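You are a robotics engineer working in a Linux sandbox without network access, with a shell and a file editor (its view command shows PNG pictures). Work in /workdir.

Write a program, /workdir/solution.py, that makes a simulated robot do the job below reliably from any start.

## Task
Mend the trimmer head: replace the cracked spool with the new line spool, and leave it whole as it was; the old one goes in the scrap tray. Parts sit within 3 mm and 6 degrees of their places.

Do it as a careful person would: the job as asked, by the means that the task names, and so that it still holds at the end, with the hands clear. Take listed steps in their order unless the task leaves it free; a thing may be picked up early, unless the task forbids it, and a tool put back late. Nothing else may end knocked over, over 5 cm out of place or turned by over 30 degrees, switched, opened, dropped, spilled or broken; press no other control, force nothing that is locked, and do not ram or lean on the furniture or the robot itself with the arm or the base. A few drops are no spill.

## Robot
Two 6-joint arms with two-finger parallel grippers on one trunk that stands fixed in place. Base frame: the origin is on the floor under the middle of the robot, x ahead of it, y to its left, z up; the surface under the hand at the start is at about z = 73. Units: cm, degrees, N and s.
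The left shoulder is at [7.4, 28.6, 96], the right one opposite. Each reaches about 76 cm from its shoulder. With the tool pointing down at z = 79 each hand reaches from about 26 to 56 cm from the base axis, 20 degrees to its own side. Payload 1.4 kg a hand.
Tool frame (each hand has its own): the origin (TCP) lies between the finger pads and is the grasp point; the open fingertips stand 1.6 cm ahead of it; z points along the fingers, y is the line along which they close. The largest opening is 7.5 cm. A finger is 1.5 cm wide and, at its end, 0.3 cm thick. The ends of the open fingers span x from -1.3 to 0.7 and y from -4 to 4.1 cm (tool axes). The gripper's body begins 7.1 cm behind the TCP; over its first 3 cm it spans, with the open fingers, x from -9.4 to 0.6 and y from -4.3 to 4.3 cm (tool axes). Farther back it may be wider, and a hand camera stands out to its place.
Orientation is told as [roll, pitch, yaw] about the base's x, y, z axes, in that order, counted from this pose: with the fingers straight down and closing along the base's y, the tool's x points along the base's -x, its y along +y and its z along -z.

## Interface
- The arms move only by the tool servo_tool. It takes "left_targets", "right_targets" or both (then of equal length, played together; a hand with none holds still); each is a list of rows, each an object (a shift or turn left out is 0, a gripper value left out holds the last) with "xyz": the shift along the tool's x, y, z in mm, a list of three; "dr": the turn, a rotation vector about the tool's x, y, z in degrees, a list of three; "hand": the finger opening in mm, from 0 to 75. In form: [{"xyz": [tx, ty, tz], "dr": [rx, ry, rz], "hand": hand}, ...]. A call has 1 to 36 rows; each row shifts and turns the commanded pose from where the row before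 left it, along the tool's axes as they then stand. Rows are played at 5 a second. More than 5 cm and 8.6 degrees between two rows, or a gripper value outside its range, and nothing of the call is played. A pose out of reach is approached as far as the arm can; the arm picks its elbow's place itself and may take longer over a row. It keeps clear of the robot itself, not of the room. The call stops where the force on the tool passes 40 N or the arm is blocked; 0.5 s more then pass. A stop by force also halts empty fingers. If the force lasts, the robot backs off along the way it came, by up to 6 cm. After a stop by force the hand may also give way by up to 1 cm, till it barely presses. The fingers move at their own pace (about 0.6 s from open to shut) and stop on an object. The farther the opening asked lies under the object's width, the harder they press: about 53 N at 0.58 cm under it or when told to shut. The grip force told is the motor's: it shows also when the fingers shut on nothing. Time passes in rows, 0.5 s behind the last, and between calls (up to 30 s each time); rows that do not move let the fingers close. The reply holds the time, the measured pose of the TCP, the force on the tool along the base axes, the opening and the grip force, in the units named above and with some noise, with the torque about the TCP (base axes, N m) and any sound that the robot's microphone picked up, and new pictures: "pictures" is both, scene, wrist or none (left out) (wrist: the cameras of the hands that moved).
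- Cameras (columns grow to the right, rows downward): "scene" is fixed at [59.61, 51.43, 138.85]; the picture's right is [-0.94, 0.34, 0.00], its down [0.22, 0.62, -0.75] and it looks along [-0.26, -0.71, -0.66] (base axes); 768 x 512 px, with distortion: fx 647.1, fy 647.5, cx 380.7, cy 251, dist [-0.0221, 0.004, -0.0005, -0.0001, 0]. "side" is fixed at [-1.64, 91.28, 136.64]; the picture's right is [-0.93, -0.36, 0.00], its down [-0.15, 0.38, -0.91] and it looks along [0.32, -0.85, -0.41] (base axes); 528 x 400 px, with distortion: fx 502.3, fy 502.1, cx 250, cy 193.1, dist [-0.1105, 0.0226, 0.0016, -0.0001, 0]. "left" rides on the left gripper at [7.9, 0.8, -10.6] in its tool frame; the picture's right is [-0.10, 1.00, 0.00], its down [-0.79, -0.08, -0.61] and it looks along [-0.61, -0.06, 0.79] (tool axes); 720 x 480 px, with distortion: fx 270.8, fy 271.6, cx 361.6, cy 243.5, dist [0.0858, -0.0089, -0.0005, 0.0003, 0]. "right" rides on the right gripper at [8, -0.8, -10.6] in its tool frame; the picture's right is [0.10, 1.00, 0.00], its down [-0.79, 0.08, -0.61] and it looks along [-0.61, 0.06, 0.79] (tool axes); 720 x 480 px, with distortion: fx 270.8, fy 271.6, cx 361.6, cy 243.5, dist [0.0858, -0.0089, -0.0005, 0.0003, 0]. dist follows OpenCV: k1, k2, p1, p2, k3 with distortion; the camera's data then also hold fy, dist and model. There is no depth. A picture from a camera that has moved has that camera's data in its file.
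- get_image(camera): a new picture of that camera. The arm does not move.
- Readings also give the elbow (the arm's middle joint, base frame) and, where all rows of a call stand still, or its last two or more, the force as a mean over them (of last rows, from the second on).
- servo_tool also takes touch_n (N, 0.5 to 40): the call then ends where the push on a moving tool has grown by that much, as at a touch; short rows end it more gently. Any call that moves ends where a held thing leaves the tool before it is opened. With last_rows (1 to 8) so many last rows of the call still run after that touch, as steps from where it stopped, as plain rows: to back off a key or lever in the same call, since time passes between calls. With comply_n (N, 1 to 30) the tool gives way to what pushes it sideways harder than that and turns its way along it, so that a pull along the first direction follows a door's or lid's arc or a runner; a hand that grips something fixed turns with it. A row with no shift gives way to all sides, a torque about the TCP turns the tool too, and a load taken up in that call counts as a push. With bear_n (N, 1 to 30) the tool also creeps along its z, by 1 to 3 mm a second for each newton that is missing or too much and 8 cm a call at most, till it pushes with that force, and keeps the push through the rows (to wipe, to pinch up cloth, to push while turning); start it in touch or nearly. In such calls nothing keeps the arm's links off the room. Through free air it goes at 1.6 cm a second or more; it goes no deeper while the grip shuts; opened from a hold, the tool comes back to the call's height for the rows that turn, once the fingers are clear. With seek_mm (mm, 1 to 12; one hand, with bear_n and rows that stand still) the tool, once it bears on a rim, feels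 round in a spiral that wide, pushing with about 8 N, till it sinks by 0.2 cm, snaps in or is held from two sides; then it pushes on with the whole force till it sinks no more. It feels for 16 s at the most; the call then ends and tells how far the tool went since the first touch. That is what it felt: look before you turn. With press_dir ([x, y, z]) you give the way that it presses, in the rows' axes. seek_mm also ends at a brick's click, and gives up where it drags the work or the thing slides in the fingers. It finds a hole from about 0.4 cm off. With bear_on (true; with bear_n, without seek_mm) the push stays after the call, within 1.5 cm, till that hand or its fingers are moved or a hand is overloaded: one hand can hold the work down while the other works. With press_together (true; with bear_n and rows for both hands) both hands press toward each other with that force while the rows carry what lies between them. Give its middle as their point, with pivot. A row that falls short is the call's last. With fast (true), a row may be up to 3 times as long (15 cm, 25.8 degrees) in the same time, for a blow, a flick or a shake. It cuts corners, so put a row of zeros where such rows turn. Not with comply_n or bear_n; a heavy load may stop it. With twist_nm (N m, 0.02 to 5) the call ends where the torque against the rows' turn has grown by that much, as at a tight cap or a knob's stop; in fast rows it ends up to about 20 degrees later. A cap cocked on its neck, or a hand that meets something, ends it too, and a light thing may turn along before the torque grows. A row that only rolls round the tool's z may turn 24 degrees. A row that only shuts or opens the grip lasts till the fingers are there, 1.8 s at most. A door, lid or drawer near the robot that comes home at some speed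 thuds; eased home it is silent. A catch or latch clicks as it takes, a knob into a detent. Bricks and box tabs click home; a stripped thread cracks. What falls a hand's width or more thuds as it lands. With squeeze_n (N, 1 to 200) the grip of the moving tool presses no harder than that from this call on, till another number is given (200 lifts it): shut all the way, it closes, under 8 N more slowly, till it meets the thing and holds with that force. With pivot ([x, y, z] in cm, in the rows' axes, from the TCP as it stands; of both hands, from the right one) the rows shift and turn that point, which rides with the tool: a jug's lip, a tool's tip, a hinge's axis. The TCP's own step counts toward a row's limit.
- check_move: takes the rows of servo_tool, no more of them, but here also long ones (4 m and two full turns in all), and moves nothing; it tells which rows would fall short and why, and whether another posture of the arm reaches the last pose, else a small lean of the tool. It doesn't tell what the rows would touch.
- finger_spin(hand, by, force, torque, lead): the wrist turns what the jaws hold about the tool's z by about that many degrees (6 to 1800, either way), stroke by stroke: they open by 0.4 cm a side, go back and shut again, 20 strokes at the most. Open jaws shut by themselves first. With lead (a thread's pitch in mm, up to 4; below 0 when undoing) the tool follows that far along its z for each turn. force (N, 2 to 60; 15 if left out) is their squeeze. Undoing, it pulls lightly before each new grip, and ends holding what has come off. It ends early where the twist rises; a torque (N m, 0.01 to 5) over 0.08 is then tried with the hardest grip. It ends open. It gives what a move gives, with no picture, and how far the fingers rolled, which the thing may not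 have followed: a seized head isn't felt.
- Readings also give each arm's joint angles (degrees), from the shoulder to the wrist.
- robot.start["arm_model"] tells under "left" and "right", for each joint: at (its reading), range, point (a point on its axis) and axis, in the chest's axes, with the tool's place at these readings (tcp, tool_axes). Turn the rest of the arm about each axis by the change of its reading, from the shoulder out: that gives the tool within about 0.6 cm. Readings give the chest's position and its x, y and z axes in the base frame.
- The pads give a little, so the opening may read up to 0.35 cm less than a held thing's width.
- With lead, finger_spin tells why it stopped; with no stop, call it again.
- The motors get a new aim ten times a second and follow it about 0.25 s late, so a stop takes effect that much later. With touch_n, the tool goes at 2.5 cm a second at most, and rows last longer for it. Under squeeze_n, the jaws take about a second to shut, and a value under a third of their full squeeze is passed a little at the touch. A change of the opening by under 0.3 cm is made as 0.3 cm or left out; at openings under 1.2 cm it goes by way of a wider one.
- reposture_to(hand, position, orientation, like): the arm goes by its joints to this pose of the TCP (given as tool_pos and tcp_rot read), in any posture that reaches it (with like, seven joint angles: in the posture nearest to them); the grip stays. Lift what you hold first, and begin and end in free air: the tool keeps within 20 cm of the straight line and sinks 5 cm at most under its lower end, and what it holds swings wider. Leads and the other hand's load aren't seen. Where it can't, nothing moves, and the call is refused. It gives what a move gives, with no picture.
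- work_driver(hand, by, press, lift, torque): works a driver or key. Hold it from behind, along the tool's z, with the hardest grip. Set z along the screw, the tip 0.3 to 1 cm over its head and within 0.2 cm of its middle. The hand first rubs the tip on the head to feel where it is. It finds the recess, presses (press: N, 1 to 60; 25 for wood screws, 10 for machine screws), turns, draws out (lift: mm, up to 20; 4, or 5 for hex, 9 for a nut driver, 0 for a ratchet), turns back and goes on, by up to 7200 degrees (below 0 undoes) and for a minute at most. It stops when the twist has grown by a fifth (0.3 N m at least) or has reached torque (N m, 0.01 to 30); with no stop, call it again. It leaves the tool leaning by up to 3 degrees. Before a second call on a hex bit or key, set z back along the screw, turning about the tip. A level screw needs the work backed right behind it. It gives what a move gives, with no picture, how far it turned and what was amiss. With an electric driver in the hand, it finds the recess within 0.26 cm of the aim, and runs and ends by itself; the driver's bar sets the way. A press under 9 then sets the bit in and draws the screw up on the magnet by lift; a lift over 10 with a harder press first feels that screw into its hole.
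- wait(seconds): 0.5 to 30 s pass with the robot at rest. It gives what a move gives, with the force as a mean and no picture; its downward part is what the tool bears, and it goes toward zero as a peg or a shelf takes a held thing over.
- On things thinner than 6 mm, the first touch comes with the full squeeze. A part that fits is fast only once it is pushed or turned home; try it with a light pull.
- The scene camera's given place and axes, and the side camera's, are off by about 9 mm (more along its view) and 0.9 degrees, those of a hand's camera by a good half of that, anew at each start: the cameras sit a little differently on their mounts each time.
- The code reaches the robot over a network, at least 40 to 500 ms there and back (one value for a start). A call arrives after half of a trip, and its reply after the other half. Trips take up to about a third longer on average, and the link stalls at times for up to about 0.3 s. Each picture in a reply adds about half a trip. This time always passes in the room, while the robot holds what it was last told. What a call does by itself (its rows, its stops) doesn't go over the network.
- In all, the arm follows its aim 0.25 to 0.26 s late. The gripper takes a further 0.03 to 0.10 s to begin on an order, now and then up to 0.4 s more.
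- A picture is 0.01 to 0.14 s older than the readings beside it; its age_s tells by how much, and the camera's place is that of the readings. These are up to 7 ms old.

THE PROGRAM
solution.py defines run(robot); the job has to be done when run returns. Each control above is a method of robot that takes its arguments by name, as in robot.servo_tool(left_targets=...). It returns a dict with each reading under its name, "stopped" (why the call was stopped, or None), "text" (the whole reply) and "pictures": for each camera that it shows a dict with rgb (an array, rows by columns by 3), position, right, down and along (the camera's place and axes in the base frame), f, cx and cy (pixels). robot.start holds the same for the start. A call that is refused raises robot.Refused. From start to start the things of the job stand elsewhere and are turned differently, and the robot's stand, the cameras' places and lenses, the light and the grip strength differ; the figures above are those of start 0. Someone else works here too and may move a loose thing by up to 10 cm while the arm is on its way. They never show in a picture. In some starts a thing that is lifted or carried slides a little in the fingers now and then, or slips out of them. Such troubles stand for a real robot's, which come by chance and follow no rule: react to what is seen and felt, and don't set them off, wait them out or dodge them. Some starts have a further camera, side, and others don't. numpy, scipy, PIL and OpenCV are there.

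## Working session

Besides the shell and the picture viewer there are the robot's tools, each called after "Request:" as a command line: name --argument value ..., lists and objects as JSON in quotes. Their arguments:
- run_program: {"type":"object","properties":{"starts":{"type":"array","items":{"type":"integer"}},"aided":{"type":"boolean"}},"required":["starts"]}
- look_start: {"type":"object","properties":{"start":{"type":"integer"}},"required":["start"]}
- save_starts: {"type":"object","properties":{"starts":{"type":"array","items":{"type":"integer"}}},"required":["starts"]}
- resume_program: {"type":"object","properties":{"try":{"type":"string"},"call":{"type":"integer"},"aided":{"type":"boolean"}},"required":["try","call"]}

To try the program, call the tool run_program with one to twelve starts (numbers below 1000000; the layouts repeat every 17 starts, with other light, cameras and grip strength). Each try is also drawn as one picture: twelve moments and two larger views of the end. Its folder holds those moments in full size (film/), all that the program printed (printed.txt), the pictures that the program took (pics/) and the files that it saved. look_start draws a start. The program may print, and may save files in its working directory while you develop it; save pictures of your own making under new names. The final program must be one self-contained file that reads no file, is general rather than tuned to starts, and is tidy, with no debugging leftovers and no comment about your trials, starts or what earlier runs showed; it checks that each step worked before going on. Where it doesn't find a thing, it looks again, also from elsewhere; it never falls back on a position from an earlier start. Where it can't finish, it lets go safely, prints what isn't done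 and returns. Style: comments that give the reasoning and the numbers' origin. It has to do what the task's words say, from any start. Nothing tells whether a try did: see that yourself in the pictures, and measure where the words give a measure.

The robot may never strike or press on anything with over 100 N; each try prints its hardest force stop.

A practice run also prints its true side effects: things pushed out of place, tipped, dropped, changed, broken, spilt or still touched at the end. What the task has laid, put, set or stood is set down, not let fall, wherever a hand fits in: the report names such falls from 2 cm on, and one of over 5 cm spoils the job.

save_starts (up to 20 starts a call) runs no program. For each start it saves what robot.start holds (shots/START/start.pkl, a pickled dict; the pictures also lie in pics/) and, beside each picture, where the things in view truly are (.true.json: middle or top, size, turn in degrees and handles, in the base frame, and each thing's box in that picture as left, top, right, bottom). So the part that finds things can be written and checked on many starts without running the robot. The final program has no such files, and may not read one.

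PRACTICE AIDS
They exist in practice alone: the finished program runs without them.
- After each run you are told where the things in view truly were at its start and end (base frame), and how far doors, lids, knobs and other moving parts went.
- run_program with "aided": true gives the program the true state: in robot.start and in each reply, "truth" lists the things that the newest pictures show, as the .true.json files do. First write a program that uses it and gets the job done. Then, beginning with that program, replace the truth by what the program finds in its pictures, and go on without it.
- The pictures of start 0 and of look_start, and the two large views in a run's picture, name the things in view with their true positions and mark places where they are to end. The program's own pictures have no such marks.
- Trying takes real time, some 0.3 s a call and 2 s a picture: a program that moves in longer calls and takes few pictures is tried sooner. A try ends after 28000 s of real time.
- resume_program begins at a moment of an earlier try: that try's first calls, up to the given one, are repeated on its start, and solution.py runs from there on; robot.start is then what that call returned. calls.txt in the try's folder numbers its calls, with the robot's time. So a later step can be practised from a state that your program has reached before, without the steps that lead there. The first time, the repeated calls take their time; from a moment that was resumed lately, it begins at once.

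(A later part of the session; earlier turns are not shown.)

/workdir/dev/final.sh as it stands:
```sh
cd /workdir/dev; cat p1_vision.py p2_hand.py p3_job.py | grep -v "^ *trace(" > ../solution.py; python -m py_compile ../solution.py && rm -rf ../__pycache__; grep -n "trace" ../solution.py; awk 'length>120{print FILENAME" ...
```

```bash
cd /workdir; sh /workdir/dev/final.sh; wc -l solution.py; md5sum solution.py; grep -n -i -E "trace|pickle|open\(|debug|start [0-9]|trial|layout|truth" solution.py | head -20
```

```text
1422 solution.py
17fb6b4837a3f7ce21b3b78ff1315e1c  solution.py
719:    def open(self, width):
1176:        hand.open(GRIPS[name][2])
1218:        hand.open(GRIPS[name][2])
1296:            hand.open(WIDE_OPEN)
1361:                    hand.open(WIDE_OPEN)
1400:                    hand.open(WIDE_OPEN)
```

```bash
cd /workdir; sed -n 1,480p solution.py
```

```text
"""Mends a line trimmer's head: swaps its cracked spool for the new one and puts it together again.

The head is a stack, as its leaflet shows: housing, spool, bump knob and a cover that snaps on. Cover and knob
are parked on the board, the cracked spool is set into the scrap tray, then new spool, knob and cover go in,
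and the cover is pressed home and tried with a light pull.

The arms' readings are off by millimetres and degrees, which is more than the parts' play. All parts are round,
so their outlines are fitted to the hand cameras' pictures instead. A held part and the housing are fitted in
the same picture, so that the errors of arm and camera drop out of the distance between them.

Each step is chosen from the state that was last seen. A slip or a moved thing thus needs no plan of its own:
the robot looks again and goes on from there. Units are cm, degrees and N.
"""
from contextlib import suppress

import cv2
import numpy as np
from scipy.spatial.transform import Rotation, Slerp

# ---------------------------------------------------------------- the things

UP = np.array([0., 0., 1.])
BOARD_Z = 74.2  # the bench at about 73 plus the 1.2 cm board; each hand refines it from what stands there
TRAY_HALF = np.array([7.5, 6.25])  # the tray measures 15 x 12.5 x 2.8, with its floor 0.4 over the board
TRAY_RIM, TRAY_FLOOR = 2.8, .4
# The slab that carries the arms, measured in the pictures. It hides the near ground and is not to be hit.
SLAB_LOW, SLAB_HIGH = np.array([-7.5, -44., 83.5]), np.array([16.5, 44., 88.])

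# A tone is (log red/green, log green/blue, log brightness): light and colour cast only shift it. TONES gives
# each material as the cameras show it, less the board's wood. Shadows make brightness the least sure of the three.
WOOD, GREEN, RED, BLUE, LINE, PALE, GREY, BLACK, STEEL, FINGER, DULL, HIDDEN = range(12)
TONES = np.array([[0, 0, 0], [-.35, .03, -.15], [.7, -.2, -.2], [-.55, -.7, -.2], [.6, .35, -.45],
                  [-.17, -.22, .2], [-.2, -.33, -.3], [-.16, -.25, -1.], [-.18, -.25, .2], [0, 0, -.7]])
TONE_SPREAD = np.array([.08, .08, .4])
BOARD_TONE = np.array([.23, .39, 4.7])  # the wood's own tone; a camera's cast shifts its ratios by about 0.1
# The colour classes that each material may show. Shade can be much bluer than the light: it turns wood DULL,
# which grey things are in warm light, and it turns the housing's grey to blue.
CLASSES = {WOOD: (WOOD, DULL), GREEN: (GREEN,), RED: (RED,), BLUE: (BLUE,), LINE: (RED,), PALE: (GREY, DULL),
           **dict.fromkeys((GREY, BLACK, STEEL), (GREY, DULL, BLUE, BLACK))}
MAY_SHOW = np.array([np.isin(range(HIDDEN + 1), shown) for shown in CLASSES.values()])


def spool_outline(body, line):
    """Two flanges with the wound line between them, and the hub on top."""
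    return [(.94, 0, body), (4, 0, body), (4, .35, body), (3.8, .35, line), (3.8, 2.1, body), (4, 2.1, body),
            (4, 2.37, body), (1.57, 2.37, body), (1.57, 4.1, body), (.94, 4.1, body), (.94, 0, body)]


# Each part's section, measured in close pictures: (radius, height, material from here to the next corner).
OUTLINES = {name: np.array(line, float) for name, line in {
    'housing': [(0, 0, GREY), (6.8, 0, GREY), (6.8, 1.36, GREY), (6.55, 1.67, GREY), (2, 1.67, BLACK),
                (2, 3.02, BLACK), (5.05, 3.02, BLACK), (5.05, 5.3, BLACK), (4.6, 5.3, BLACK), (4.6, 6.4, BLACK),
                (4.4, 6.4, BLACK), (4.4, 3.35, BLACK), (.83, 3.35, BLACK), (.83, 5.95, STEEL), (0, 5.95, STEEL)],
    'cover': [(4.8, 0, GREEN), (5.1, 0, GREEN), (5.1, 1.12, GREEN), (4.95, 1.33, GREEN), (2.88, 1.33, GREEN),
              (2.88, 2.7, GREEN), (2.47, 2.7, GREEN), (2.47, 1.1, GREEN), (4.8, 1.1, GREEN), (4.8, 0, GREEN)],
    'knob': [(0, 0, RED), (2.8, 0, RED), (2.8, .2, RED), (2.4, .2, RED), (2.4, 3.04, RED), (1.9, 3.6, RED),
             (0, 3.6, RED)],
    'new spool': spool_outline(BLUE, LINE),
    'cracked spool': spool_outline(PALE, PALE)}.items()}
# The height of each part's foot over the housing's when it sits in its place.
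SEAT = {'housing': 0., 'cracked spool': 3.42, 'new spool': 3.42, 'knob': 5.8, 'cover': 5.4}
# Colours, radius and height of the widest face, by which each part is first spotted.
DISCS = {'housing': (CLASSES[GREY] + (RED,), 6.8, 1.), 'cover': ((GREEN,), 5.1, .9), 'knob': ((RED,), 2.8, 1.6),
         'new spool': ((BLUE,), 4., 2.4), 'cracked spool': (CLASSES[PALE], 4., 2.4)}

# A finger's silhouette as the hand's camera sees it (tool axes, y counted from the pad), scaled to the
# gripper's data: 1.5 cm wide, with its tip 1.6 cm ahead of the TCP.
FINGERTIP = np.array([(-1.03, 0, 1.), (-.8, 0, 1.18), (-.61, 0, 1.42), (-.33, 0, 1.54), (-.04, 0, 1.6),
                      (.33, 0, 1.54), (.66, .02, 1.5), (.66, .24, 1.48), (.63, .31, 1.3), (.62, .37, 1.07),
                      (.63, .45, .52), (.64, .53, .03), (.61, .62, -.36), (.6, .7, -.8), (.6, .81, -1.21)])
FINGER_ROOT = np.array([(.65, .9, -1.5), (-3.4, 0, -1.5), (.65, 0, -1.5), (.65, 3.5, -4.8), (-9.4, 0, -6.5),
                        (.65, 3.5, -7), (-4, 0, -7)])


# ---------------------------------------------------------------- geometry

def unit(v):
    return v / np.linalg.norm(v, axis=-1, keepdims=True)


def angle(a, b):
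    return np.degrees(np.arccos(np.clip(a @ b, -1, 1)))


def apart(a, b):
    """Distance in the first two coordinates: of places on the level, of tones whatever their brightness."""
    return np.linalg.norm(a[..., :2] - b[..., :2], axis=-1)


def turn_onto(a, b):
    """The smallest rotation that takes direction a to direction b."""
    return Rotation.from_rotvec(np.cross(a, b) / np.sinc(angle(a, b) / 180)).as_matrix()


def about(axis, degrees):
    """Rotation matrices about one of the base's axes (0, 1, 2), for one angle or an array of them."""
    vectors = np.asarray(degrees, float)[..., None] * np.eye(3)[axis]
    return Rotation.from_rotvec(vectors.reshape(-1, 3), degrees=True).as_matrix().reshape(vectors.shape + (3,))


def frame_of(axis):
    """Some right-handed frame with this axis as its z."""
    x = unit(np.cross([0., 1., 0.] if abs(axis[1]) < .9 else [1., 0., 0.], axis))
    return np.column_stack([x, np.cross(axis, x), axis])


def ring(middle, radius, count):
    a = np.linspace(0, 2 * np.pi, count, endpoint=False)
    return middle + radius * np.column_stack([np.cos(a), np.sin(a), 0 * a])


def level_grid(step):
    """Points of all the ground that the arms can reach, as rows along y and columns along x."""
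    return np.stack(np.meshgrid(np.arange(-15, 80, step), np.arange(-70, 75, step)), -1)


def at_height(xy, z):
    xy = np.asarray(xy, float)[..., :2]
    return np.concatenate([xy, np.full(xy.shape[:-1] + (1,), float(z))], -1)


def from_slab(points):
    return apart(points, points[..., :2].clip(SLAB_LOW[:2], SLAB_HIGH[:2]))


def behind_slab(eye, points):
    """Whether the slab, taken 1 cm larger for the errors of the eye's place, is in the way to each point."""
    ray = points - eye + 1e-9
    near, far = (SLAB_LOW - 1 - eye) / ray, (SLAB_HIGH + [1, 1, 0] - eye) / ray
    enter, leave = np.minimum(near, far).max(-1), np.maximum(near, far).min(-1)
    return (enter < leave) & (enter < 1) & (leave > 0)


# ---------------------------------------------------------------- seeing

def tone(rgb):
    log = np.log(rgb + 8.)  # the 8 keeps the grain of dark pixels from swinging the ratios
    return np.stack([log[..., 0] - log[..., 1], log[..., 1] - log[..., 2], np.log(rgb.mean(-1) + 8.)], -1)


class View:
    """A picture with its camera model. hand is the Hand that took it, or None for a fixed camera."""

    def __init__(self, pic, hand=None):
        self.hand = hand
        self.rgb = np.asarray(pic['rgb'], np.float32)
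        self.pos = np.array(pic['position'], float)
        self.axes = np.array([pic['right'], pic['down'], pic['along']], float)
        self.f = np.array([pic['f'], pic.get('fy', pic['f'])], float)
        self.centre = np.array([pic['cx'], pic['cy']], float)
        self.dist = np.array(pic.get('dist', np.zeros(5)), float)
        self.clear = np.ones(self.rgb.shape[:2], np.uint8)
        self._colours = None

    @property
    def floor(self):
        return self.hand.floor if self.hand else BOARD_Z

    def swing(self, turn, pivot):
        self.pos, self.axes = pivot + turn @ (self.pos - pivot), self.axes @ turn.T

    def _warp(self, q):
        """OpenCV's distortion. The radius is capped just beyond the corners, lest far points fold back in."""
        k1, k2, p1, p2, k3 = self.dist
        x, y = q[..., 0], q[..., 1]
        r = np.minimum(x * x + y * y, 3.)
        g = 1 + r * (k1 + r * (k2 + r * k3))
        return np.stack([x * g + 2 * p1 * x * y + p2 * (r + 2 * x * x),
                         y * g + p1 * (r + 2 * y * y) + 2 * p2 * x * y], -1)

    def project(self, points):
        c = (points - self.pos) @ self.axes.T
        return self._warp(c[..., :2] / np.maximum(c[..., 2:], 1e-3)) * self.f + self.centre

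    def rays(self, px):
        seen = (px - self.centre) / self.f
        q = seen.copy()
        for _ in range(8):
            q += .85 * (seen - self._warp(q))
        return unit(np.concatenate([q, np.ones_like(q[..., :1])], -1) @ self.axes)

    def sample(self, px, image):
        px = np.clip(px, -9, 9999).astype(np.float32)
        return cv2.remap(image, px[..., 0], px[..., 1], cv2.INTER_LINEAR)

    def pixel(self, px, image):
        h, w = self.clear.shape
        i = np.rint(np.clip(px, 0, [w - 1, h - 1])).astype(int)
        return image[i[..., 1], i[..., 0]]

    def shows(self, px, points):
        """Which points lie in the picture, neither behind the fingers nor behind the slab."""
        inside = (px > 2).all(-1) & (px < np.array(self.clear.shape[::-1]) - 3).all(-1)
        return inside & (self.pixel(px, self.clear) > 0) & ~behind_slab(self.pos, points)

    def hide_fingers(self, tcp, R, opening):
        """Masks both fingers, and all below the row where the gripper's own parts begin to fill the picture."""
        for side in (1, -1):
            for shape in (np.vstack([FINGERTIP, FINGER_ROOT[:3]]), FINGER_ROOT):
                px = self.project(tcp + (shape + [0, opening / 2, 0]) * [1, side, 1] @ R.T)
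                cv2.fillConvexPoly(self.clear, cv2.convexHull(np.rint(px).astype(np.int32)), 0)
        self.clear[int(self.project(tcp + R @ [.65, 0, -4.])[1]):] = 0
        self.clear = cv2.erode(self.clear, np.ones((5, 5), np.uint8))

    def board_tone(self, tones):
        """The commonest colour of the ground in front of the robot among those near BOARD_TONE. The bench is
        greyer and other wood is redder, each by 0.2 or more."""
        ground = at_height(level_grid(1.5)[15:-8, 12:52], BOARD_Z)
        px = self.project(ground)
        t = self.pixel(px, tones)[self.shows(px, ground)]
        t = np.vstack([t[t[:, 2] > np.log(40)], BOARD_TONE])  # darker pixels have no telling colour
        some = t[::len(t) // 300 + 1]
        crowd = (apart(some[:, None], some) < .05).sum(1)
        wood = some[(crowd * np.exp(-(apart(some, BOARD_TONE) / .12) ** 2)).argmax()]
        return np.median(t[apart(t, wood) < .07], 0)

    def colours(self):
        """Each pixel's colour class, judged against the board so that the camera's cast drops out.
        The borders lie between the materials' TONES."""
        if self._colours is None:
            tones = tone(cv2.GaussianBlur(self.rgb, (0, 0), 1.2))
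            u, v, light = np.moveaxis(tones - self.board_tone(tones), -1, 0)
            warmth, redness = u + v, u - .6 * v
            plain = np.abs(redness) < .12
            tests = {BLUE: (warmth < -.75) & (redness < .3), RED: (redness > .27) & (warmth > -.3),
                     GREEN: redness < np.where(warmth > -.55, -.17, -.3), WOOD: plain & (warmth > -.17),
                     BLACK: light < -.85, DULL: plain & (warmth > -.38)}
            self._colours = np.select(list(tests.values()), list(tests), GREY)
        return self._colours

    def colour_at(self, points):
        px = self.project(points)
        return np.where(self.shows(px, points), self.pixel(px, self.colours()), HIDDEN)


class Body:
    """One round part, or the housing with the parts seated in it: the middle of its foot and its axis."""

    def __init__(self, names, foot, axis=UP):
        self.names, self.foot, self.axis = list(names), np.array(foot, float), np.array(axis, float)
        self.name = self.names[0]
        lines = [OUTLINES[n] + [0, SEAT[n] - SEAT[self.name], 0] for n in self.names]
        self.faces = np.vstack([np.hstack([line[:-1, :2], line[1:, :2], line[:-1, 2:]]) for line in lines])
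        self.radius, self.height = self.faces[:, :2].max(0)

    def cast(self, origin, rays):
        """Distance and material at which each ray first meets a face. Every face is taken as a cone."""
        F = frame_of(self.axis)
        o, d = (origin - self.foot) @ F, (rays @ F)[..., None, :]
        r0, z0, r1, z1, material = self.faces.T
        z1 = np.where(np.abs(z1 - z0) < 1e-3, z0 + 1e-3, z1)
        k = (r1 - r0) / (z1 - z0)
        m, n = r0 + k * (o[2] - z0), k * d[..., 2]
        a = d[..., 0] ** 2 + d[..., 1] ** 2 - n * n + 1e-12
        b = o[0] * d[..., 0] + o[1] * d[..., 1] - m * n
        disc = b * b - a * (o[0] ** 2 + o[1] ** 2 - m * m)
        root, best = np.sqrt(np.maximum(disc, 0)), np.full(a.shape, np.inf)
        for t in ((-b - root) / a, (-b + root) / a):
            s = (o[2] + t * d[..., 2] - z0) / (z1 - z0)
            best = np.minimum(best, np.where((disc > 0) & (t > 0) & (s >= 0) & (s <= 1), t, np.inf))
        depth = best.min(-1)
        return depth, np.where(np.isfinite(depth), material[best.argmin(-1)], WOOD).astype(int)

    def contour(self, view, others):
        """The visible edges: points, their pixels and normals, and the material due on either side."""
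        F = frame_of(self.axis)
        o = (view.pos - self.foot) @ F
        scale, off_axis = view.f[0] / np.linalg.norm(o), np.hypot(*o[:2])
        points, tangents = [], []
        for r, z, r1, z1, _ in self.faces:
            if r > 0:  # each corner of the section is a circle, sampled about every 3 pixels
                circle = ring(0, 1, int(np.clip(2 * r * scale, 24, 120)))
                points.append(r * circle + z * UP)
                tangents.append(np.cross(UP, circle))
            if r == r1 and abs(z1 - z) > .9 and off_axis > r:  # a wall shows two straight flanks
                h = np.linspace(z, z1, int(3 * abs(z1 - z)) + 2)[1:-1]
                for a in np.arctan2(o[1], o[0]) + np.array([-1, 1]) * np.arccos(r / off_axis):
                    points.append([r * np.cos(a), r * np.sin(a), 0] + h[:, None] * UP)
                    tangents.append(np.tile(UP, (len(h), 1)))
        X = np.vstack(points) @ F.T + self.foot
        px = view.project(X)
        normal = unit(view.project(X + .01 * np.vstack(tangents) @ F.T) - px + 1e-9)[:, ::-1] * [1, -1]
        spots = px[:, None] + np.array([-2.5, -.15, .15, 2.5])[:, None] * normal[:, None]
        rays = view.rays(np.clip(spots, -50, 2 * view.centre + 50))
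        rays = np.concatenate([rays, unit(X - view.pos)[:, None]], 1)
        depth, material = self.cast(view.pos, rays)
        for other in others:
            d, m = other.cast(view.pos, rays)
            depth, material = np.minimum(depth, d), np.where(d < depth, m, material)
        # An edge is of use if nothing hides it and no other change of material lies within the lens's blur.
        keep = (depth[:, 4] > np.linalg.norm(X - view.pos, axis=1) - .04) & view.shows(spots, X[:, None]).all(1)
        keep &= (material[:, 0] == material[:, 1]) & (material[:, 2] == material[:, 3])
        return X[keep], px[keep], normal[keep], material[keep][:, 1:3]


def edge_response(view, px, normal, sides, reach):
    """How much of the expected step in tone there is along each normal, in half pixels up to reach."""
    t = np.arange(-2 * reach - 6, 2 * reach + 7) / 2
    line = px[:, None] + t[:, None] * normal[:, None]
    along = (normal[:, ::-1] * [-1, 1])[:, None]
    rgb = sum(view.sample(line + k * along, view.rgb) for k in (-1, 0, 1)) / 3
    crease = sides[:, 0] == sides[:, 1]
    step = TONES[sides[:, 1]] - TONES[sides[:, 0]] + 1e-3 * crease[:, None]
    w = step / TONE_SPREAD ** 2
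    tones = tone(rgb)
    change = (tones[:, 8:-4] + tones[:, 9:-3] - tones[:, 4:-8] - tones[:, 3:-9]) / 2
    rise = np.einsum('ntc,nc->nt', change, w / (w * step).sum(1, keepdims=True)) * ~crease[:, None]
    # Only shading tells a crease, or the pale spool from steel, and it may go either way.
    shading = np.abs(change[..., 2]) / TONE_SPREAD[2] * (crease | (sides == PALE).any(1))[:, None]
    # Glare bleaches a colour, but leaves it brighter than the black housing.
    glare = .4 * change[..., 2] * np.diff(-1. * (sides == BLACK))
    return t[6:-6], np.maximum.reduce([rise, shading, glare]), rgb


def trust(sides):
    """The weight of an edge. A crease counts less than a change of colour, but not on the pale spool,
    which has little else."""
    return np.where((sides[:, 0] == sides[:, 1]) & (sides[:, 0] != PALE), .3, 1)


def find_edges(view, px, normal, sides, reach):
    """Offset in pixels of the real edge along each normal, and the weight that it deserves."""
    t, response, rgb = edge_response(view, px, normal, sides, reach)
    rows = np.arange(len(px))
    response = response * ((response >= np.roll(response, 1, 1)) & (response >= np.roll(response, -1, 1)))
    response[:, [0, -1]] = 0
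    i = (response * np.exp(-(t / reach) ** 2)).argmax(1)
    # The fraction of a pixel comes from the mix of channels that best ignores shading on both sides.
    local = rgb[rows[:, None], i[:, None] + np.arange(13)].astype(float)
    A, B = local[:, 1:3].mean(1), local[:, 10:12].mean(1)
    cov = 9 * np.eye(3) + .05 * (A[:, :, None] * A[:, None] + B[:, :, None] * B[:, None])
    signal = np.einsum('ntc,nc->nt', local, np.linalg.solve(cov, (B - A)[..., None])[..., 0])
    slope = np.maximum(signal[:, 2:] - signal[:, :-2], 0) ** 2 + 1e-12
    offset = t[i] + (slope * (np.arange(11) - 5) / 2).sum(1) / slope.sum(1)
    # A tenth of the expected step may be grain; four tenths is a sure edge.
    return offset, np.clip((response[rows, i] - .1) / .3, 0, 1) * trust(sides)


def edge_jacobian(view, X, px, normal, moves):
    """How many pixels each edge point goes along its normal for a unit of each move."""
    return np.column_stack([((view.project(X + 1e-3 * m) - px) * normal).sum(1) / 1e-3 for m in moves])


def robust_step(J, offset, weight, slack, prior, gone):
    """Least squares that lets go of edges over slack pixels off. Neighbouring edge points err
    together, so each counts as if it were good to 1.5 px only."""
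    move = np.zeros(J.shape[1])
    for _ in range(6):
        w = weight / (1 + ((offset - J @ move) / slack) ** 2) / 1.5 ** 2
        move = np.linalg.solve(J.T @ (J * w[:, None]) + prior, J.T @ (w * offset) - prior @ gone)
    return move


def slide(view, body, others, reach):
    """Shifts the body by up to reach pixels, and nearer or farther, to where its outline meets the most edges."""
    X, px, normal, sides = body.contour(view, others)
    if len(X) < 20:
        return
    t, response, _ = edge_response(view, px, normal, sides, 2 * reach)
    response = np.minimum(response, .7) * trust(sides)[:, None]
    sight = X.mean(0) - view.pos
    across = np.arange(-reach, reach + .1) / view.f[0]
    grid = np.stack(np.meshgrid(across, across, np.linspace(-.006, .006, 7) * reach), -1).reshape(-1, 3)
    grid = grid @ frame_of(unit(sight)).T * np.linalg.norm(sight)
    shift = grid @ edge_jacobian(view, X, px, normal, np.eye(3)).T
    i = np.clip(np.rint(2 * (shift - t[0])), 0, len(t) - 1).astype(int)
    body.foot = body.foot + grid[response[np.arange(len(X)), i].sum(1).argmax()]


def fit(view, body, others, shift, tilt, reach):
    """Moves the body onto its edges in the picture. shift (cm), tilt (degrees) and reach (pixels) say how far
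    off it may be. Returns the share of its outline that was found within a pixel: over 0.6 for a right fit in
    fair light, and under 0.5 for a wrong one."""
    prior = np.diag(1 / np.r_[np.broadcast_to(shift, 3), np.radians([tilt, tilt])] ** 2)
    foot, axis = body.foot.copy(), body.axis.copy()
    slide(view, body, others, reach)
    for span, slack in ((5, 2.), (4, 1.2), (3, .8), (2, .5), (2, .5)):
        X, px, normal, sides = body.contour(view, others)
        if len(X) < 20:
            return 0.
        offset, weight = find_edges(view, px, normal, sides, span)
        F = frame_of(body.axis)[:, :2]
        J = edge_jacobian(view, X, px, normal, [*np.eye(3), *(np.cross(e, X - body.foot) for e in F.T)])
        gone = np.r_[body.foot - foot, np.cross(axis, body.axis) @ F]
        move = robust_step(J, offset, weight, slack, prior, gone)
        body.foot = body.foot + move[:3]
        body.axis = Rotation.from_rotvec(F @ move[3:]).apply(body.axis)
    border = trust(sides) == 1
    return ((weight > .3) & (np.abs(offset - J @ move) < 1))[border].sum() / max(border.sum(), 40)


def colour_match(view, body, others):
    """The share of the body's visible surface that has the colour it should have, and the share of
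    the body that is in view."""
    middle = body.foot + body.axis * body.height / 2
    g = np.linspace(-1, 1, 31) * np.hypot(body.radius, body.height / 2)
    points = middle + np.stack(np.meshgrid(g, g, [0]), -1).reshape(-1, 3) @ frame_of(unit(middle - view.pos)).T
    rays = unit(points - view.pos)
    depth, due = body.cast(view.pos, rays)
    seen, on_body = view.colour_at(points), np.isfinite(depth)
    visible = on_body & (seen != HIDDEN)
    for other in others:
        visible &= other.cast(view.pos, rays)[0] > depth
    right = MAY_SHOW[due, seen] & visible
    return right.sum() / max(visible.sum(), 10), visible.sum() / max(on_body.sum(), 1)


def total(image, kernel):
    """The sum under the kernel, at each place of the image."""
    return cv2.filter2D(image.astype(np.float32), -1, kernel.astype(np.float32), borderType=cv2.BORDER_CONSTANT)


def in_sight(view, points, others):
    """Which of these points the picture shows, with none of the bodies in the way."""
    shown = view.shows(view.project(points), points)
    rays = unit(points - view.pos)
    for other in others:
        miss = np.linalg.norm(np.cross(rays, other.foot - view.pos), axis=-1)
        close = shown & (miss < other.radius + other.height)
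        shown[close] = np.isinf(other.cast(view.pos, rays[close])[0])
    return shown


def likely_places(view, names, others):
    """The feet of up to three discs of the right colour and size, for a body that stands on the board.
    The picture is laid flat at the height of the body's widest face, where that face is a circle."""
    colours, radius, height = DISCS[names[0]]
    widest = radius
    if names[1:] and names[-1] == 'cover':  # the closed head is told by its top, which has the plainer colours
        colours, radius, height = (GREEN, RED), DISCS['cover'][1], SEAT['cover'] + 1.3
    step = .4
    grid = level_grid(step)
    points = at_height(grid, view.floor + height)
    shown = in_sight(view, points, others)
    seen = np.where(shown, view.colour_at(points), HIDDEN)

    def share(mask, inner, outer):
        r = np.hypot(*np.meshgrid(*[np.arange(-outer // step, outer // step + 1) * step] * 2))
        kernel = (r >= inner) & (r <= outer)
        return total(mask, kernel) / np.maximum(total(shown, kernel), .35 * kernel.sum())

    # The colour should fill the disc and end at its edge. Wood round it tells it from the leaflet's drawings.
    mine = np.isin(seen, colours)
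    inside = share(mine, 0, radius)
    score = inside - share(mine, radius + .2, radius + 1.7) + .5 * share(seen == WOOD, widest + .5, widest + 3.5)
    score[inside < .4] = 0
    places = []
    while len(places) < 3 and score.max() > .5:
        xy = grid.reshape(-1, 2)[score.argmax()]
        places.append(at_height(xy, view.floor))
        score[apart(grid, xy) < radius / 2] = 0
    return places


def find_tray(view, others):
    """(score, middle, yaw) of the best rim-sized rectangle with edges all round, wood beside it and none in it.
    Bare steel has no colour of its own, so this goes by shape, in the picture laid flat at the rim's height."""
    step = .45
    grid = level_grid(step)
    rim = at_height(grid, view.floor + TRAY_RIM)
    shown = in_sight(view, rim, others)
    wood = (view.colour_at(rim) == WOOD) & shown
    light = view.sample(view.project(rim), cv2.GaussianBlur(tone(view.rgb)[..., 2], (0, 0), .8))
    slope = np.stack(np.gradient(light)[::-1], -1)
    offsets = np.stack(np.meshgrid(*[np.arange(-26, 27) * step] * 2), -1)

    def share(count, kernel):
        return count / np.maximum(total(shown, kernel), .6 * kernel.sum())

    def best_at(yaw):
        axes = about(2, yaw)[:2, :2]
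        q = np.abs(offsets @ axes) - TRAY_HALF
        d = q.max(-1)
        line = (np.abs(d + .1) < step / 2) & (q.min(-1) < -1.3)  # the rim without its rounded corners
        across, on_rim = np.abs(slope @ axes), 0
        for k in (0, 1):  # an edge counts if brightness changes by 5 % across this side and little along it
            edge = cv2.dilate(((across[..., k] - 2 * across[..., 1 - k]) / .05).clip(0, 1), np.ones((2, 2)))
            on_rim = on_rim + total(edge * shown, line & (q.argmax(-1) == k))
        # The tray may stand at the board's corner, so wood is asked for beside one long and one short side only.
        beside = [(d > 0) & (d < 1.2) & (q[..., k] < -1.3) for k in (0, 1)]
```

```bash
cd /workdir; sed -n 480,950p solution.py
```

```text
        beside = [(d > 0) & (d < 1.2) & (q[..., k] < -1.3) for k in (0, 1)]
        on_board = np.minimum(*[share(total(wood, strip), strip) for strip in beside]).clip(0, .6) / .6
        score = share(on_rim, line) * np.sqrt(on_board) - 4 * total(wood, d < -.3) / (d < -.3).sum()
        return score.max(), grid.reshape(-1, 2)[score.argmax()], yaw

    coarse = max((best_at(yaw) for yaw in range(-90, 90, 6)), key=lambda found: found[0])
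    return max((coarse, best_at(coarse[2] - 2), best_at(coarse[2] + 2)), key=lambda found: found[0])


def finger_shift(view, tcp, R, opening):
    """Where the fingertips show in the picture against where they should (tool axes), and the share of their
    outline that was found. This is the error of the camera's mount as far as it bears on a grip."""
    k = np.arange(0, len(FINGERTIP) - 1, 1 / 3) + 1 / 6
    along = np.diff(FINGERTIP, axis=0)[k.astype(int)]
    points = FINGERTIP[k.astype(int)] + (k % 1)[:, None] * along + [0, opening / 2, 0]
    points, along = np.vstack([points, points * [1, -1, 1]]) @ R.T, np.vstack([along, along * [-1, 1, -1]]) @ R.T
    roll = np.cross(view.axes[2], points)
    sides = np.tile([FINGER, WOOD], (len(points), 1))

    def outline(shift):
        X = tcp + points + shift[:3] + shift[3] * roll
        px = view.project(X)
        return X, px, unit(view.project(X + .01 * along) - px)[:, ::-1] * [1, -1]

    # The mount is off by about 5 mm and half a degree, so a search over 2 cm covers it.
    light = cv2.GaussianBlur(tone(view.rgb)[..., 2], (0, 0), .8)
    across = np.arange(-2, 2.01, .1)
    grid = np.stack(np.meshgrid(across, across, np.arange(-2, 2.1, .25)), -1).reshape(-1, 3) @ view.axes
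    px, normal = view.project(tcp + points[::2] + grid[:, None]), outline(np.zeros(4))[2][::2]
    contrast = view.sample(px + 1.5 * normal, light) - view.sample(px - 1.5 * normal, light)
    shift = np.r_[grid[np.clip(contrast, -.1, .3).mean(1).argmax()], 0]
    for span, slack in ((4, 1.5), (3, .8), (2, .5), (2, .5)):
        X, px, normal = outline(shift)
        offset, weight = find_edges(view, px, normal, sides, span)
        J = edge_jacobian(view, X, px, normal, [*np.eye(3), roll])
        move = robust_step(J, offset, weight, slack, np.diag([1, 1, 1, 1e4]), shift)
        shift = shift + move
    return shift[:3] @ R, np.mean((weight > .3) & (np.abs(offset - J @ move) < .8))


# ---------------------------------------------------------------- one arm

DOWN = np.diag([-1., 1., -1.])  # the tool's axes at roll, pitch and yaw 0
# The arm's build, from robot.start['arm_model']: the wrist in tool axes, the shoulder as (radius, height) from
# the arm's upright axis, the links' lengths, and how far the wrist may bend and twist.
WRIST = np.array([-4.3, 0., -16.65])
SHOULDER, UPPER_ARM, FOREARM, LAST_LINK = (2., 96.), 26.4, 25.2, 7.4
MOST_BEND, MOST_TWIST = 102., 95.
EYE = np.array([8., 0., -10.6])  # the hand's camera in tool axes, from its data

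PAD = 1.  # a part is held this far ahead of the TCP, as neck and hub are only 1.4 and 1.7 cm high
# Per part: the height of the grip over its foot (cover's neck, knob's wall, spool's hub), its width there, and
# the opening to come in with. That leaves about 1 cm a side, and at a hub it stays inside the housing's rim.
GRIPS = {'cover': (2.18, 5.72, 7.5), 'knob': (1.6, 4.75, 7.2),
         'new spool': (3.22, 3.13, 5.6), 'cracked spool': (3.22, 3.13, 5.6)}
WIDE_OPEN = 7.5


class Setback(Exception):
    """A step did not go as planned; the job goes on from what a new look shows."""


class Slip(Setback):
    """The fingers have lost their part."""

    def __init__(self, part):
        super().__init__(f'the {part.name} slipped from the fingers')
        self.part = part


class GiveUp(Exception):
    """The job cannot be finished."""


class Hand:
    """One arm with its gripper and camera."""

    def __init__(self, robot, side):
        self.robot, self.side = robot, side
        self.base = np.array(robot.start['arm_model'][side]['point'][0][:2])
        self.level, self.levelled = np.eye(3), False  # the tool's true tilt against its reading
        self.floor = BOARD_Z  # the board's height as this arm reads it
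        self.mount, self.mount_score = np.zeros(3), 0.
        self.held = None  # the part in the fingers, in tool axes
        self.gripped_as = None  # the tool's orientation when it took the part
        self.resting = False
        self.read(robot.start)

    def read(self, reply):
        self.tcp = np.array(reply[self.side + '_tool_pos'], float)
        self.reading = Rotation.from_euler('xyz', reply[self.side + '_tcp_rot'], degrees=True).as_matrix() @ DOWN
        self.opening = reply[self.side + '_opening']
        self.force = np.array(reply[self.side + '_contact_force'], float)

    def bearing(self, point):
        """The direction of a point from the arm's upright axis."""
        return np.degrees(np.arctan2(point[..., 1] - self.base[1], point[..., 0] - self.base[0]))

    def around(self, bearing, radius, z):
        return at_height(self.base, z) + radius * about(2, bearing)[:, 0]

    def correction(self, tcp):
        """The tilt's error lies in the joints beyond the first, so it swings round with the arm."""
        turn = about(2, self.bearing(tcp))
        return turn @ self.level @ turn.T

    @property
    def R(self):
        """The tool's true axes, as well as they are known."""
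        return self.correction(self.tcp) @ self.reading

    def twist(self, tcp, R):
        """The tool's yaw against the arm's bearing."""
        return (np.degrees(np.arctan2(-R[..., 0, 1], R[..., 1, 1])) - self.bearing(tcp) + 180) % 360 - 180

    def reaches(self, tcp, R, spare):
        """Whether the arm would get to these poses even if they lay spare cm farther out. Seen from the side
        it is a plane chain of three links, the last of which leans as the tool does."""
        wrist = tcp + R @ WRIST
        out = wrist[..., :2] - self.base
        pitch = np.arctan2((R[..., :2, 2] * unit(out)).sum(-1), -R[..., 2, 2])
        r = np.linalg.norm(out, axis=-1) + spare - SHOULDER[0] - LAST_LINK * np.sin(pitch)
        z = wrist[..., 2] - SHOULDER[1] + LAST_LINK * np.cos(pitch)
        d = np.hypot(r, z)
        cosine = (d * d + FOREARM ** 2 - UPPER_ARM ** 2) / (2 * d * FOREARM)
        bend = 180 - np.degrees(pitch + np.arctan2(r, z) + np.arccos(np.clip(cosine, -1, 1)))
        return (d > 15) & (d < UPPER_ARM + FOREARM) & (bend < MOST_BEND) & (abs(self.twist(wrist, R)) < MOST_TWIST)

    def strain(self, tcp, R):
        """A cost for poses far from the arm's easiest: 1 for a lean of 12 degrees or a twist of 45."""
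        return (np.degrees(np.arccos(-R[..., 2, 2].clip(-1, 1))) / 12) ** 2 + (self.twist(tcp, R) / 45) ** 2

    @staticmethod
    def outline(opening):
        """Corners of the fingers, the gripper's body and the camera (tool axes), from the gripper's data."""
        w = opening / 2
        half = np.array([(0, w + .3, 1.3), (.6, w + 1, -1.5), (-3.4, w + .5, -1.5), (.6, w + 3.3, -5),
                         (-5, w + 2, -5), (-9.4, 4.3, -6.5), (-9.4, 0, -6.5),
                         (6, 2.5, -8.8), (10, 2.5, -8.8), (10, 2.5, -12.5)])
        return np.vstack([half, half * [1, -1, 1]])

    def corners(self):
        """The outline as it is now, with the load's lower rim."""
        load = [self.held.foot + ring(0, self.held.radius, 8) @ frame_of(self.held.axis).T] if self.held else []
        return np.vstack([self.outline(self.opening), *load])

    def hold(self, body):
        self.held = Body(body.names, (body.foot - self.tcp) @ self.R, body.axis @ self.R)

    def carried(self):
        """The held part in the base frame."""
        return Body(self.held.names, self.tcp + self.R @ self.held.foot, self.R @ self.held.axis)

    def upright(self, turn):
        """The orientation that holds the load upright, turned by so much since the grip."""
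        return about(2, turn) @ turn_onto(self.gripped_as @ self.held.axis, UP) @ self.gripped_as

    def view(self):
        """A picture of the hand's camera, its pose mended by what is known of the hand's errors."""
        view = View(self.robot.get_image(camera=self.side)['pictures'][self.side], self)
        # The dark fingers show badly against some grounds, so the mount is measured anew till they show well.
        if self.opening > 7 and self.mount_score < .75:
            shift, score = finger_shift(view, self.tcp, self.reading, self.opening)
            if score > self.mount_score:
                self.mount, self.mount_score = shift, score
        view.pos -= self.reading @ self.mount
        view.swing(self.correction(self.tcp), self.tcp)
        view.hide_fingers(self.tcp, self.R, self.opening)
        return view

    def would_show(self, tcp, R, points):
        """The share of the points that the camera would show from each of these poses. Fingers and load
        hide the same part of the picture wherever the hand is, so the present view is taken into tool axes."""
        view = self.view()
        view.pos, view.axes = (view.pos - self.tcp) @ self.R, view.axes @ self.R
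        shown = in_sight(view, (points - tcp[..., None, :]) @ R, [self.held] if self.held else [])
        return (shown & ~behind_slab((tcp + R @ view.pos)[..., None, :], points)).mean(-1)

    def level_by(self, view, body):
        """Takes a body that stands upright as the plumb line for the hand and for this picture."""
        swing, turn = turn_onto(body.axis, UP), about(2, self.bearing(self.tcp))
        self.level, self.levelled = turn.T @ swing @ turn @ self.level, True
        view.swing(swing, self.tcp)
        body.foot, body.axis = self.tcp + swing @ (body.foot - self.tcp), UP

    def play(self, rows, **options):
        """Plays rows. True if they ended at the touch that was asked for."""
        try:
            reply = self.robot.servo_tool(**{self.side + '_targets': rows}, **options)
        except self.robot.Refused as refusal:
            raise Setback(f'a move was refused: {refusal}') from refusal
        self.read(reply)
        self.resting = False
        stopped = reply['stopped'] or ''
        # The pads give by 0.35 cm at most, so fingers that are 0.6 cm closer than the part is wide are empty.
        if self.held and ('left the tool' in stopped or self.opening < GRIPS[self.held.name][1] - .6):
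            part, self.held = self.carried(), None
            raise Slip(part)
        if stopped and not ('touch_n' in options and 'as much as was asked' in stopped):
            raise Setback(stopped)
        return bool(stopped)

    def follow(self, poses, step=3.):
        """Goes through true poses in rows of step cm and 6 degrees at most; a row's limits are 5 and 8.6."""
        rows, tcp, R = [], self.tcp, self.reading
        for goal, axes in poses:
            turn = Rotation.from_matrix(R.T @ self.correction(goal).T @ axes).as_rotvec(degrees=True)
            n = int(max(np.linalg.norm(goal - tcp) / step, np.linalg.norm(turn) / 6)) + 1
            for _ in range(n):
                rows.append({'xyz': (10 * (goal - tcp) @ R / n).tolist(), 'dr': (turn / n).tolist()})
                R = R @ Rotation.from_rotvec(turn / n, degrees=True).as_matrix()
            tcp = goal
        rows.append({})  # a still row lets the arm catch up before a picture is taken
        for i in range(0, len(rows), 36):
            self.play(rows[i:i + 36])
        if np.linalg.norm(self.tcp - tcp) > 3:  # the soft joints account for 1 cm or so
            raise Setback(f'the {self.side} hand fell short of its aim')

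    def move(self, tcp, R, step=1.):
        self.follow([(tcp, R)], step)

    def bring_foot(self, foot, turn, step=1.):
        """Moves straight till the load stands upright with its foot there."""
        R = self.upright(turn)
        self.move(foot - R @ self.held.foot, R, step)

    def shift(self, dz, step=.25, **options):
        """Straight up or down with no correction sideways, so that a guided part is not forced."""
        n = min(int(abs(dz) / step) + 1, 36)
        return self.play([{'xyz': (10 * dz * self.reading[2] / n).tolist()}] * n, **options)

    def lower(self, depth, force=6):
        """Down by depth at most. True if something bears the hand or its load. 6 N is just over what the
        joints' friction adds to the reading on a slow, straight way."""
        return self.shift(-depth, touch_n=force)

    def close(self, squeeze):
        self.play([{'hand': 0}] + [{}] * 3, squeeze_n=squeeze)

    def open(self, width):
        self.held = None
        if abs(self.opening - width) > .3:  # the gripper makes no smaller change
            self.play([{'hand': 10 * width}, {}])

    def arc(self, tcp, R, bulge):
        """Poses on the way to (tcp, R) round the arm's own axis, which keeps them all in reach."""
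        ends = np.array([(self.bearing(p), apart(p, self.base), p[2]) for p in (self.tcp, tcp)])
        turns = Rotation.from_matrix(about(2, -ends[:, 0]) @ np.array([self.R, R]))
        s = np.linspace(0, 1, int(np.linalg.norm(tcp - self.tcp) / 2.4) + 2)
        way = ends[0] + s[:, None] * (ends[1] - ends[0])
        way[:, 1] += bulge * np.sin(np.pi * s)
        return np.array([self.around(*p) for p in way]), about(2, way[:, 0]) @ Slerp([0, 1], turns)(s).as_matrix()


# ---------------------------------------------------------------- the job

AS_FOUND = ['housing', 'cracked spool', 'knob', 'cover']
MENDED = ['housing', 'new spool', 'knob', 'cover']
# The height over its seat at which a part is 0.5 cm short of its first guide, and so has to be lined up: the
# housing's rim guides the spool, the spool's hub the knob, and the knob the cover (heights from OUTLINES).
ENTRY = {'new spool': 3.5, 'knob': 2.3, 'cover': 3.4}
# The grips to choose from. Leaning outward adds reach, and keeps the pads flat on an upright wall.
YAWS, LEANS = np.arange(-120, 121, 10), np.arange(-20, 31, 5)
POSES = (about(2, YAWS) @ about(1, -LEANS)[:, None] @ DOWN).reshape(-1, 3, 3)
OUT_OF_REACH = 1000.  # a cost that no sum of lesser drawbacks comes up to
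MAP = level_grid(1.)
# Discs that cover the ground round an arm, outward and back along the slab's edge: (bearing, distance, radius).
SWEEP = [(bearing, 38, 18) for bearing in range(-50, 101, 30)] + [(bearing, 21, 10) for bearing in (80, 40, 0, -40)]


class Tray:
    radius, height = 9.2, TRAY_RIM  # the circle round its rounded corners, for keeping clear of it

    def __init__(self, xy, yaw, z):
        self.foot, self.axes = at_height(xy, z), about(2, yaw)

    def holds(self, body):
        """Whether the body lies flat within the rim, give or take 1 cm for the tray's coarser fit."""
        inside = np.abs((body.foot - self.foot) @ self.axes)[:2] < TRAY_HALF - body.radius + 1
        return inside.all() and angle(body.axis, UP) < 10


class Job:
    def __init__(self, robot):
        self.robot = robot
        self.hands = [Hand(robot, 'left'), Hand(robot, 'right')]
        self.things = {}  # the loose parts by name, and under 'housing' the head with all that sits in it
        self.tray = None
        self.wood = np.zeros(MAP.shape[:2], bool)  # where the board was last seen bare
        self.turned = {'cover': 0., 'knob': 0.}  # these two are to end facing the way they did
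        self.astray = None  # a part that has left the fingers and has not been seen at rest yet
        self.head_seen_by = None
        self.lookouts = []
        self.surveyed = self.swept = self.scrapped = self.latched = False
        self.regrip = False  # the part in hand lies badly and has to go by way of the board
        self.squeeze = 30  # enough to draw the cover off its catches, and well short of the full 53 N

    @property
    def head(self):
        return self.things['housing']

    def seat(self, name):
        return self.head.foot + SEAT[name] * UP

    def place_of(self, name):
        """The part as a body of its own, whether it lies loose or sits in the head."""
        return self.things.get(name) or Body([name], self.seat(name))

    def raised(self, name):
        """Whether the part is in or on the head. The lowest seat lies 3.4 cm over the board."""
        return self.place_of(name).foot[2] > self.head.foot[2] + 2

    # ------------------------------------------------------------ finding things

    def others(self, view, name=None):
        """All known bodies but the named one: they may hide it or show behind it."""
        bodies = [body for key, body in self.things.items() if key != name]
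        return bodies + ([view.hand.carried()] if view.hand and view.hand.held else [])

    def guesses(self, view, name):
        """Poses to fit from: where the thing was, wherever its colour shows, and where it may have fallen."""
        known = self.things.get(name)
        names = known.names if known else AS_FOUND if name == 'housing' else [name]
        if known:
            yield Body(names, known.foot, known.axis)
        if name == self.astray:
            yield Body(names, self.seat(name))
        places = likely_places(view, names, self.others(view, name))
        yield from (Body(names, foot) for foot in places)
        if name == self.astray and view.hand:
            for way in ring(0, 1, 8):
                # Perched on the head: a spool lies flat on the rim, while knob and cover hang outward from what
                # they should have gone over. Either way the middle is about 8.5 cm up.
                axis = unit(UP + (0 if 'spool' in name else .5) * way)
                yield Body(names, self.head.foot + 8.5 * UP + 1.4 * way - axis * known.height / 2, axis)
                # Leaning on something by about 22 degrees, and so lifted along the ray on which it was spotted.
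                for foot in places[:2]:
                    lift = (view.pos - foot) * .37 * known.radius / (view.pos[2] - view.floor)
                    yield Body(names, foot + lift, unit(UP + .4 * way))
        if name == self.astray == 'cracked spool':
            # Its colour does not stand out from the steel, so the tray's floor is tried all over.
            for x in (-2.2, 0, 2.2):
                for y in (-.9, .9):
                    yield Body(names, self.tray.foot + self.tray.axes @ [x, y, TRAY_FLOOR])
        if known:  # a fit draws in from about 1 cm, so this ring widens it to 2.5 cm
            yield from (Body(names, foot, known.axis) for foot in ring(known.foot, 1.6, 6))

    def detect(self, view, name):
        """The thing as this picture shows it, or None."""
        known, others = self.things.get(name), self.others(view, name)
        best, best_margin = None, 0.
        for body in self.guesses(view, name):
            if view.hand:
                edges = fit(view, body, others, 2., 8. if name == self.astray else 3., 18)
            else:  # from afar a picture tells little about height and tilt
                edges = fit(view, body, others, (3, 3, .3), 1., 6)
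            colours, in_view = colour_match(view, body, others)
            # The less likely the place, the better the fit has to be and the more of it has to show: the leaflet
            # has drawings of the parts, and a glimpse of an outline matches any straight edge.
            # 15 cm is what someone may move a thing, plus the errors of two cameras.
            moved = np.linalg.norm(body.foot - known.foot) if known else np.inf
            least_edges, least_view = (.4, .1) if moved < 1 else (.5, .15) if moved < 15 else (.65, .35)
            # Nothing lies below the bench, 1.2 cm under the board. Heights err by 0.5 cm plus 4 % of the range.
            sunk = view.floor - body.foot[2] > 1.7 + .04 * np.linalg.norm(body.foot - view.pos)
            if edges - least_edges > best_margin and colours > .55 and in_view > least_view and not sunk:
                best, best_margin = body, edges - least_edges
                if edges > .75:
                    break
        return best

    def sight(self, view, name):
        """Notes where a picture shows the thing. False if it doesn't show it."""
        body, hand = self.detect(view, name), view.hand
        if body is None:
            return False
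        self.things[name] = body
        if name == 'housing':
            self.head_seen_by = hand
        if not hand:
            body.axis = UP
            return True
        # What is low and tilts no more than the hand may be off (6 degrees at first) stands flat on the board.
        flat = body.foot[2] < hand.floor + 2.5 and angle(body.axis, UP) < (5 if hand.levelled else 9)
        if flat or name == 'housing':
            hand.level_by(view, body)
            if abs(body.foot[2] - hand.floor) < 1.5 or name == 'housing':
                hand.floor = body.foot[2]
        self.chart(view)
        return True

    def sight_tray(self, *views):
        """Likewise for the tray, by the picture that shows it best. The bar is two sides of the rim and
        part of a third, and higher for the fixed cameras, which have more in view that could pass for one."""
        best_margin = 0.
        for view in views:
            score, xy, yaw = find_tray(view, self.others(view))
            margin = score - (.6 if view.hand else .72)
            if margin > best_margin:
                self.tray, best_margin = Tray(xy, yaw, view.floor), margin
        return best_margin > 0

    def chart(self, view):
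        """Notes where the board is bare. Rays flatter than 30 degrees would put it too far off, and what
        looks dull or black may only lie in the arm's shadow, so neither changes the map."""
        ground = at_height(MAP, view.floor)
        shown = in_sight(view, ground, self.others(view))
        shown &= np.linalg.norm(ground - view.pos, axis=-1) < 2 * (view.pos[2] - view.floor)
        seen = view.colour_at(ground)
        self.wood = np.where(shown & ~np.isin(seen, (DULL, BLACK)), seen == WOOD, self.wood)

    def fixed_views(self):
        for camera in ('scene', 'side'):
            if camera in self.robot.start['pictures']:
                yield View(self.robot.get_image(camera=camera)['pictures'][camera])

    def look_at(self, hand, middle, radius, height):
        """A picture of a disc, from the place at that height over the board which shows the most of it."""
        # The camera looks outward, and the leaflet stands beyond the board, so all places are short of the disc.
        out = apart(middle, hand.base)
        tcp = np.array([[hand.around(hand.bearing(middle) + np.degrees(aside / out), max(out - back, 20), 0)]
                        for aside in range(-18, 19, 6) for back in (2, 8, 14, 20)])
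        poses = hand.upright(YAWS) if hand.held else POSES
        tcp = at_height(tcp, hand.floor + height).repeat(len(poses), 1)
        tcp[..., 2] += self.headroom(tcp[:, :, None] + hand.corners() @ poses.transpose(0, 2, 1)).max(-1).clip(0)
        disc = np.vstack([ring(middle, share * radius, 10) for share in (.2, .6, 1)])
        cost = hand.strain(tcp, poses) / 2 - 15 * hand.would_show(tcp, poses, disc)
        cost += np.linalg.norm(tcp - middle, axis=-1) / 8 + apart(tcp, hand.tcp) / 30
        cost += OUT_OF_REACH * ~hand.reaches(tcp, poses, 2.)
        cost += 2 * sum(apart(tcp, tried) < 5 for tried in self.lookouts)  # the same look would fail the same way
        i, k = np.unravel_index(cost.argmin(), cost.shape)
        self.lookouts.append(tcp[i, k])
        self.travel(hand, tcp[i, k], poses[k])
        return self.check_load(hand)

    def sweep(self):
        """Pictures of the ground in reach. A hand with a load does it alone, so as not to be sent to rest.
        The board is 80 cm long and has the head near its middle, so the arms need not stray farther than that."""
        for hand in [h for h in self.hands if h.held] or self.hands:
            for bearing, distance, radius in SWEEP:
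                middle = hand.around(np.sign(hand.base[1]) * bearing, distance, hand.floor)
                if 'housing' not in self.things or apart(middle, self.head.foot) < 45:
                    yield self.look_at(hand, middle, radius, 23)

    def outlooks(self, hand, thing):
        """Pictures from ever more places, for a thing that is not where it was thought to be."""
        if hand and thing:
            yield self.look_at(hand, thing.foot, thing.radius + 10, 19)
        yield from self.fixed_views()
        yield from self.sweep()
        yield from self.fixed_views()  # the arms stand elsewhere by now

    def search(self, name, hand):
        print(f'Looking for the {name} from elsewhere.')
        for view in self.outlooks(hand, self.things.get(name)):
            if self.sight(view, name):
                return view
        raise GiveUp(f'the {name} was not found')

    def search_tray(self, hand):
        print('Looking for the tray from elsewhere.')
        if not any(self.sight_tray(view) for view in self.outlooks(hand, self.tray)):
            raise GiveUp('the scrap tray was not found')

    def refind(self, view, name, leeway):
        """Sights a thing under the hand. If it is off by more than leeway, the way to it is planned anew."""
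        was = self.things[name].foot
        if not self.sight(view, name):
            self.withdraw(view.hand)
            self.search(name, view.hand)
            raise Setback(f'the {name} was not under the hand')
        if apart(self.things[name].foot, was) > leeway:
```

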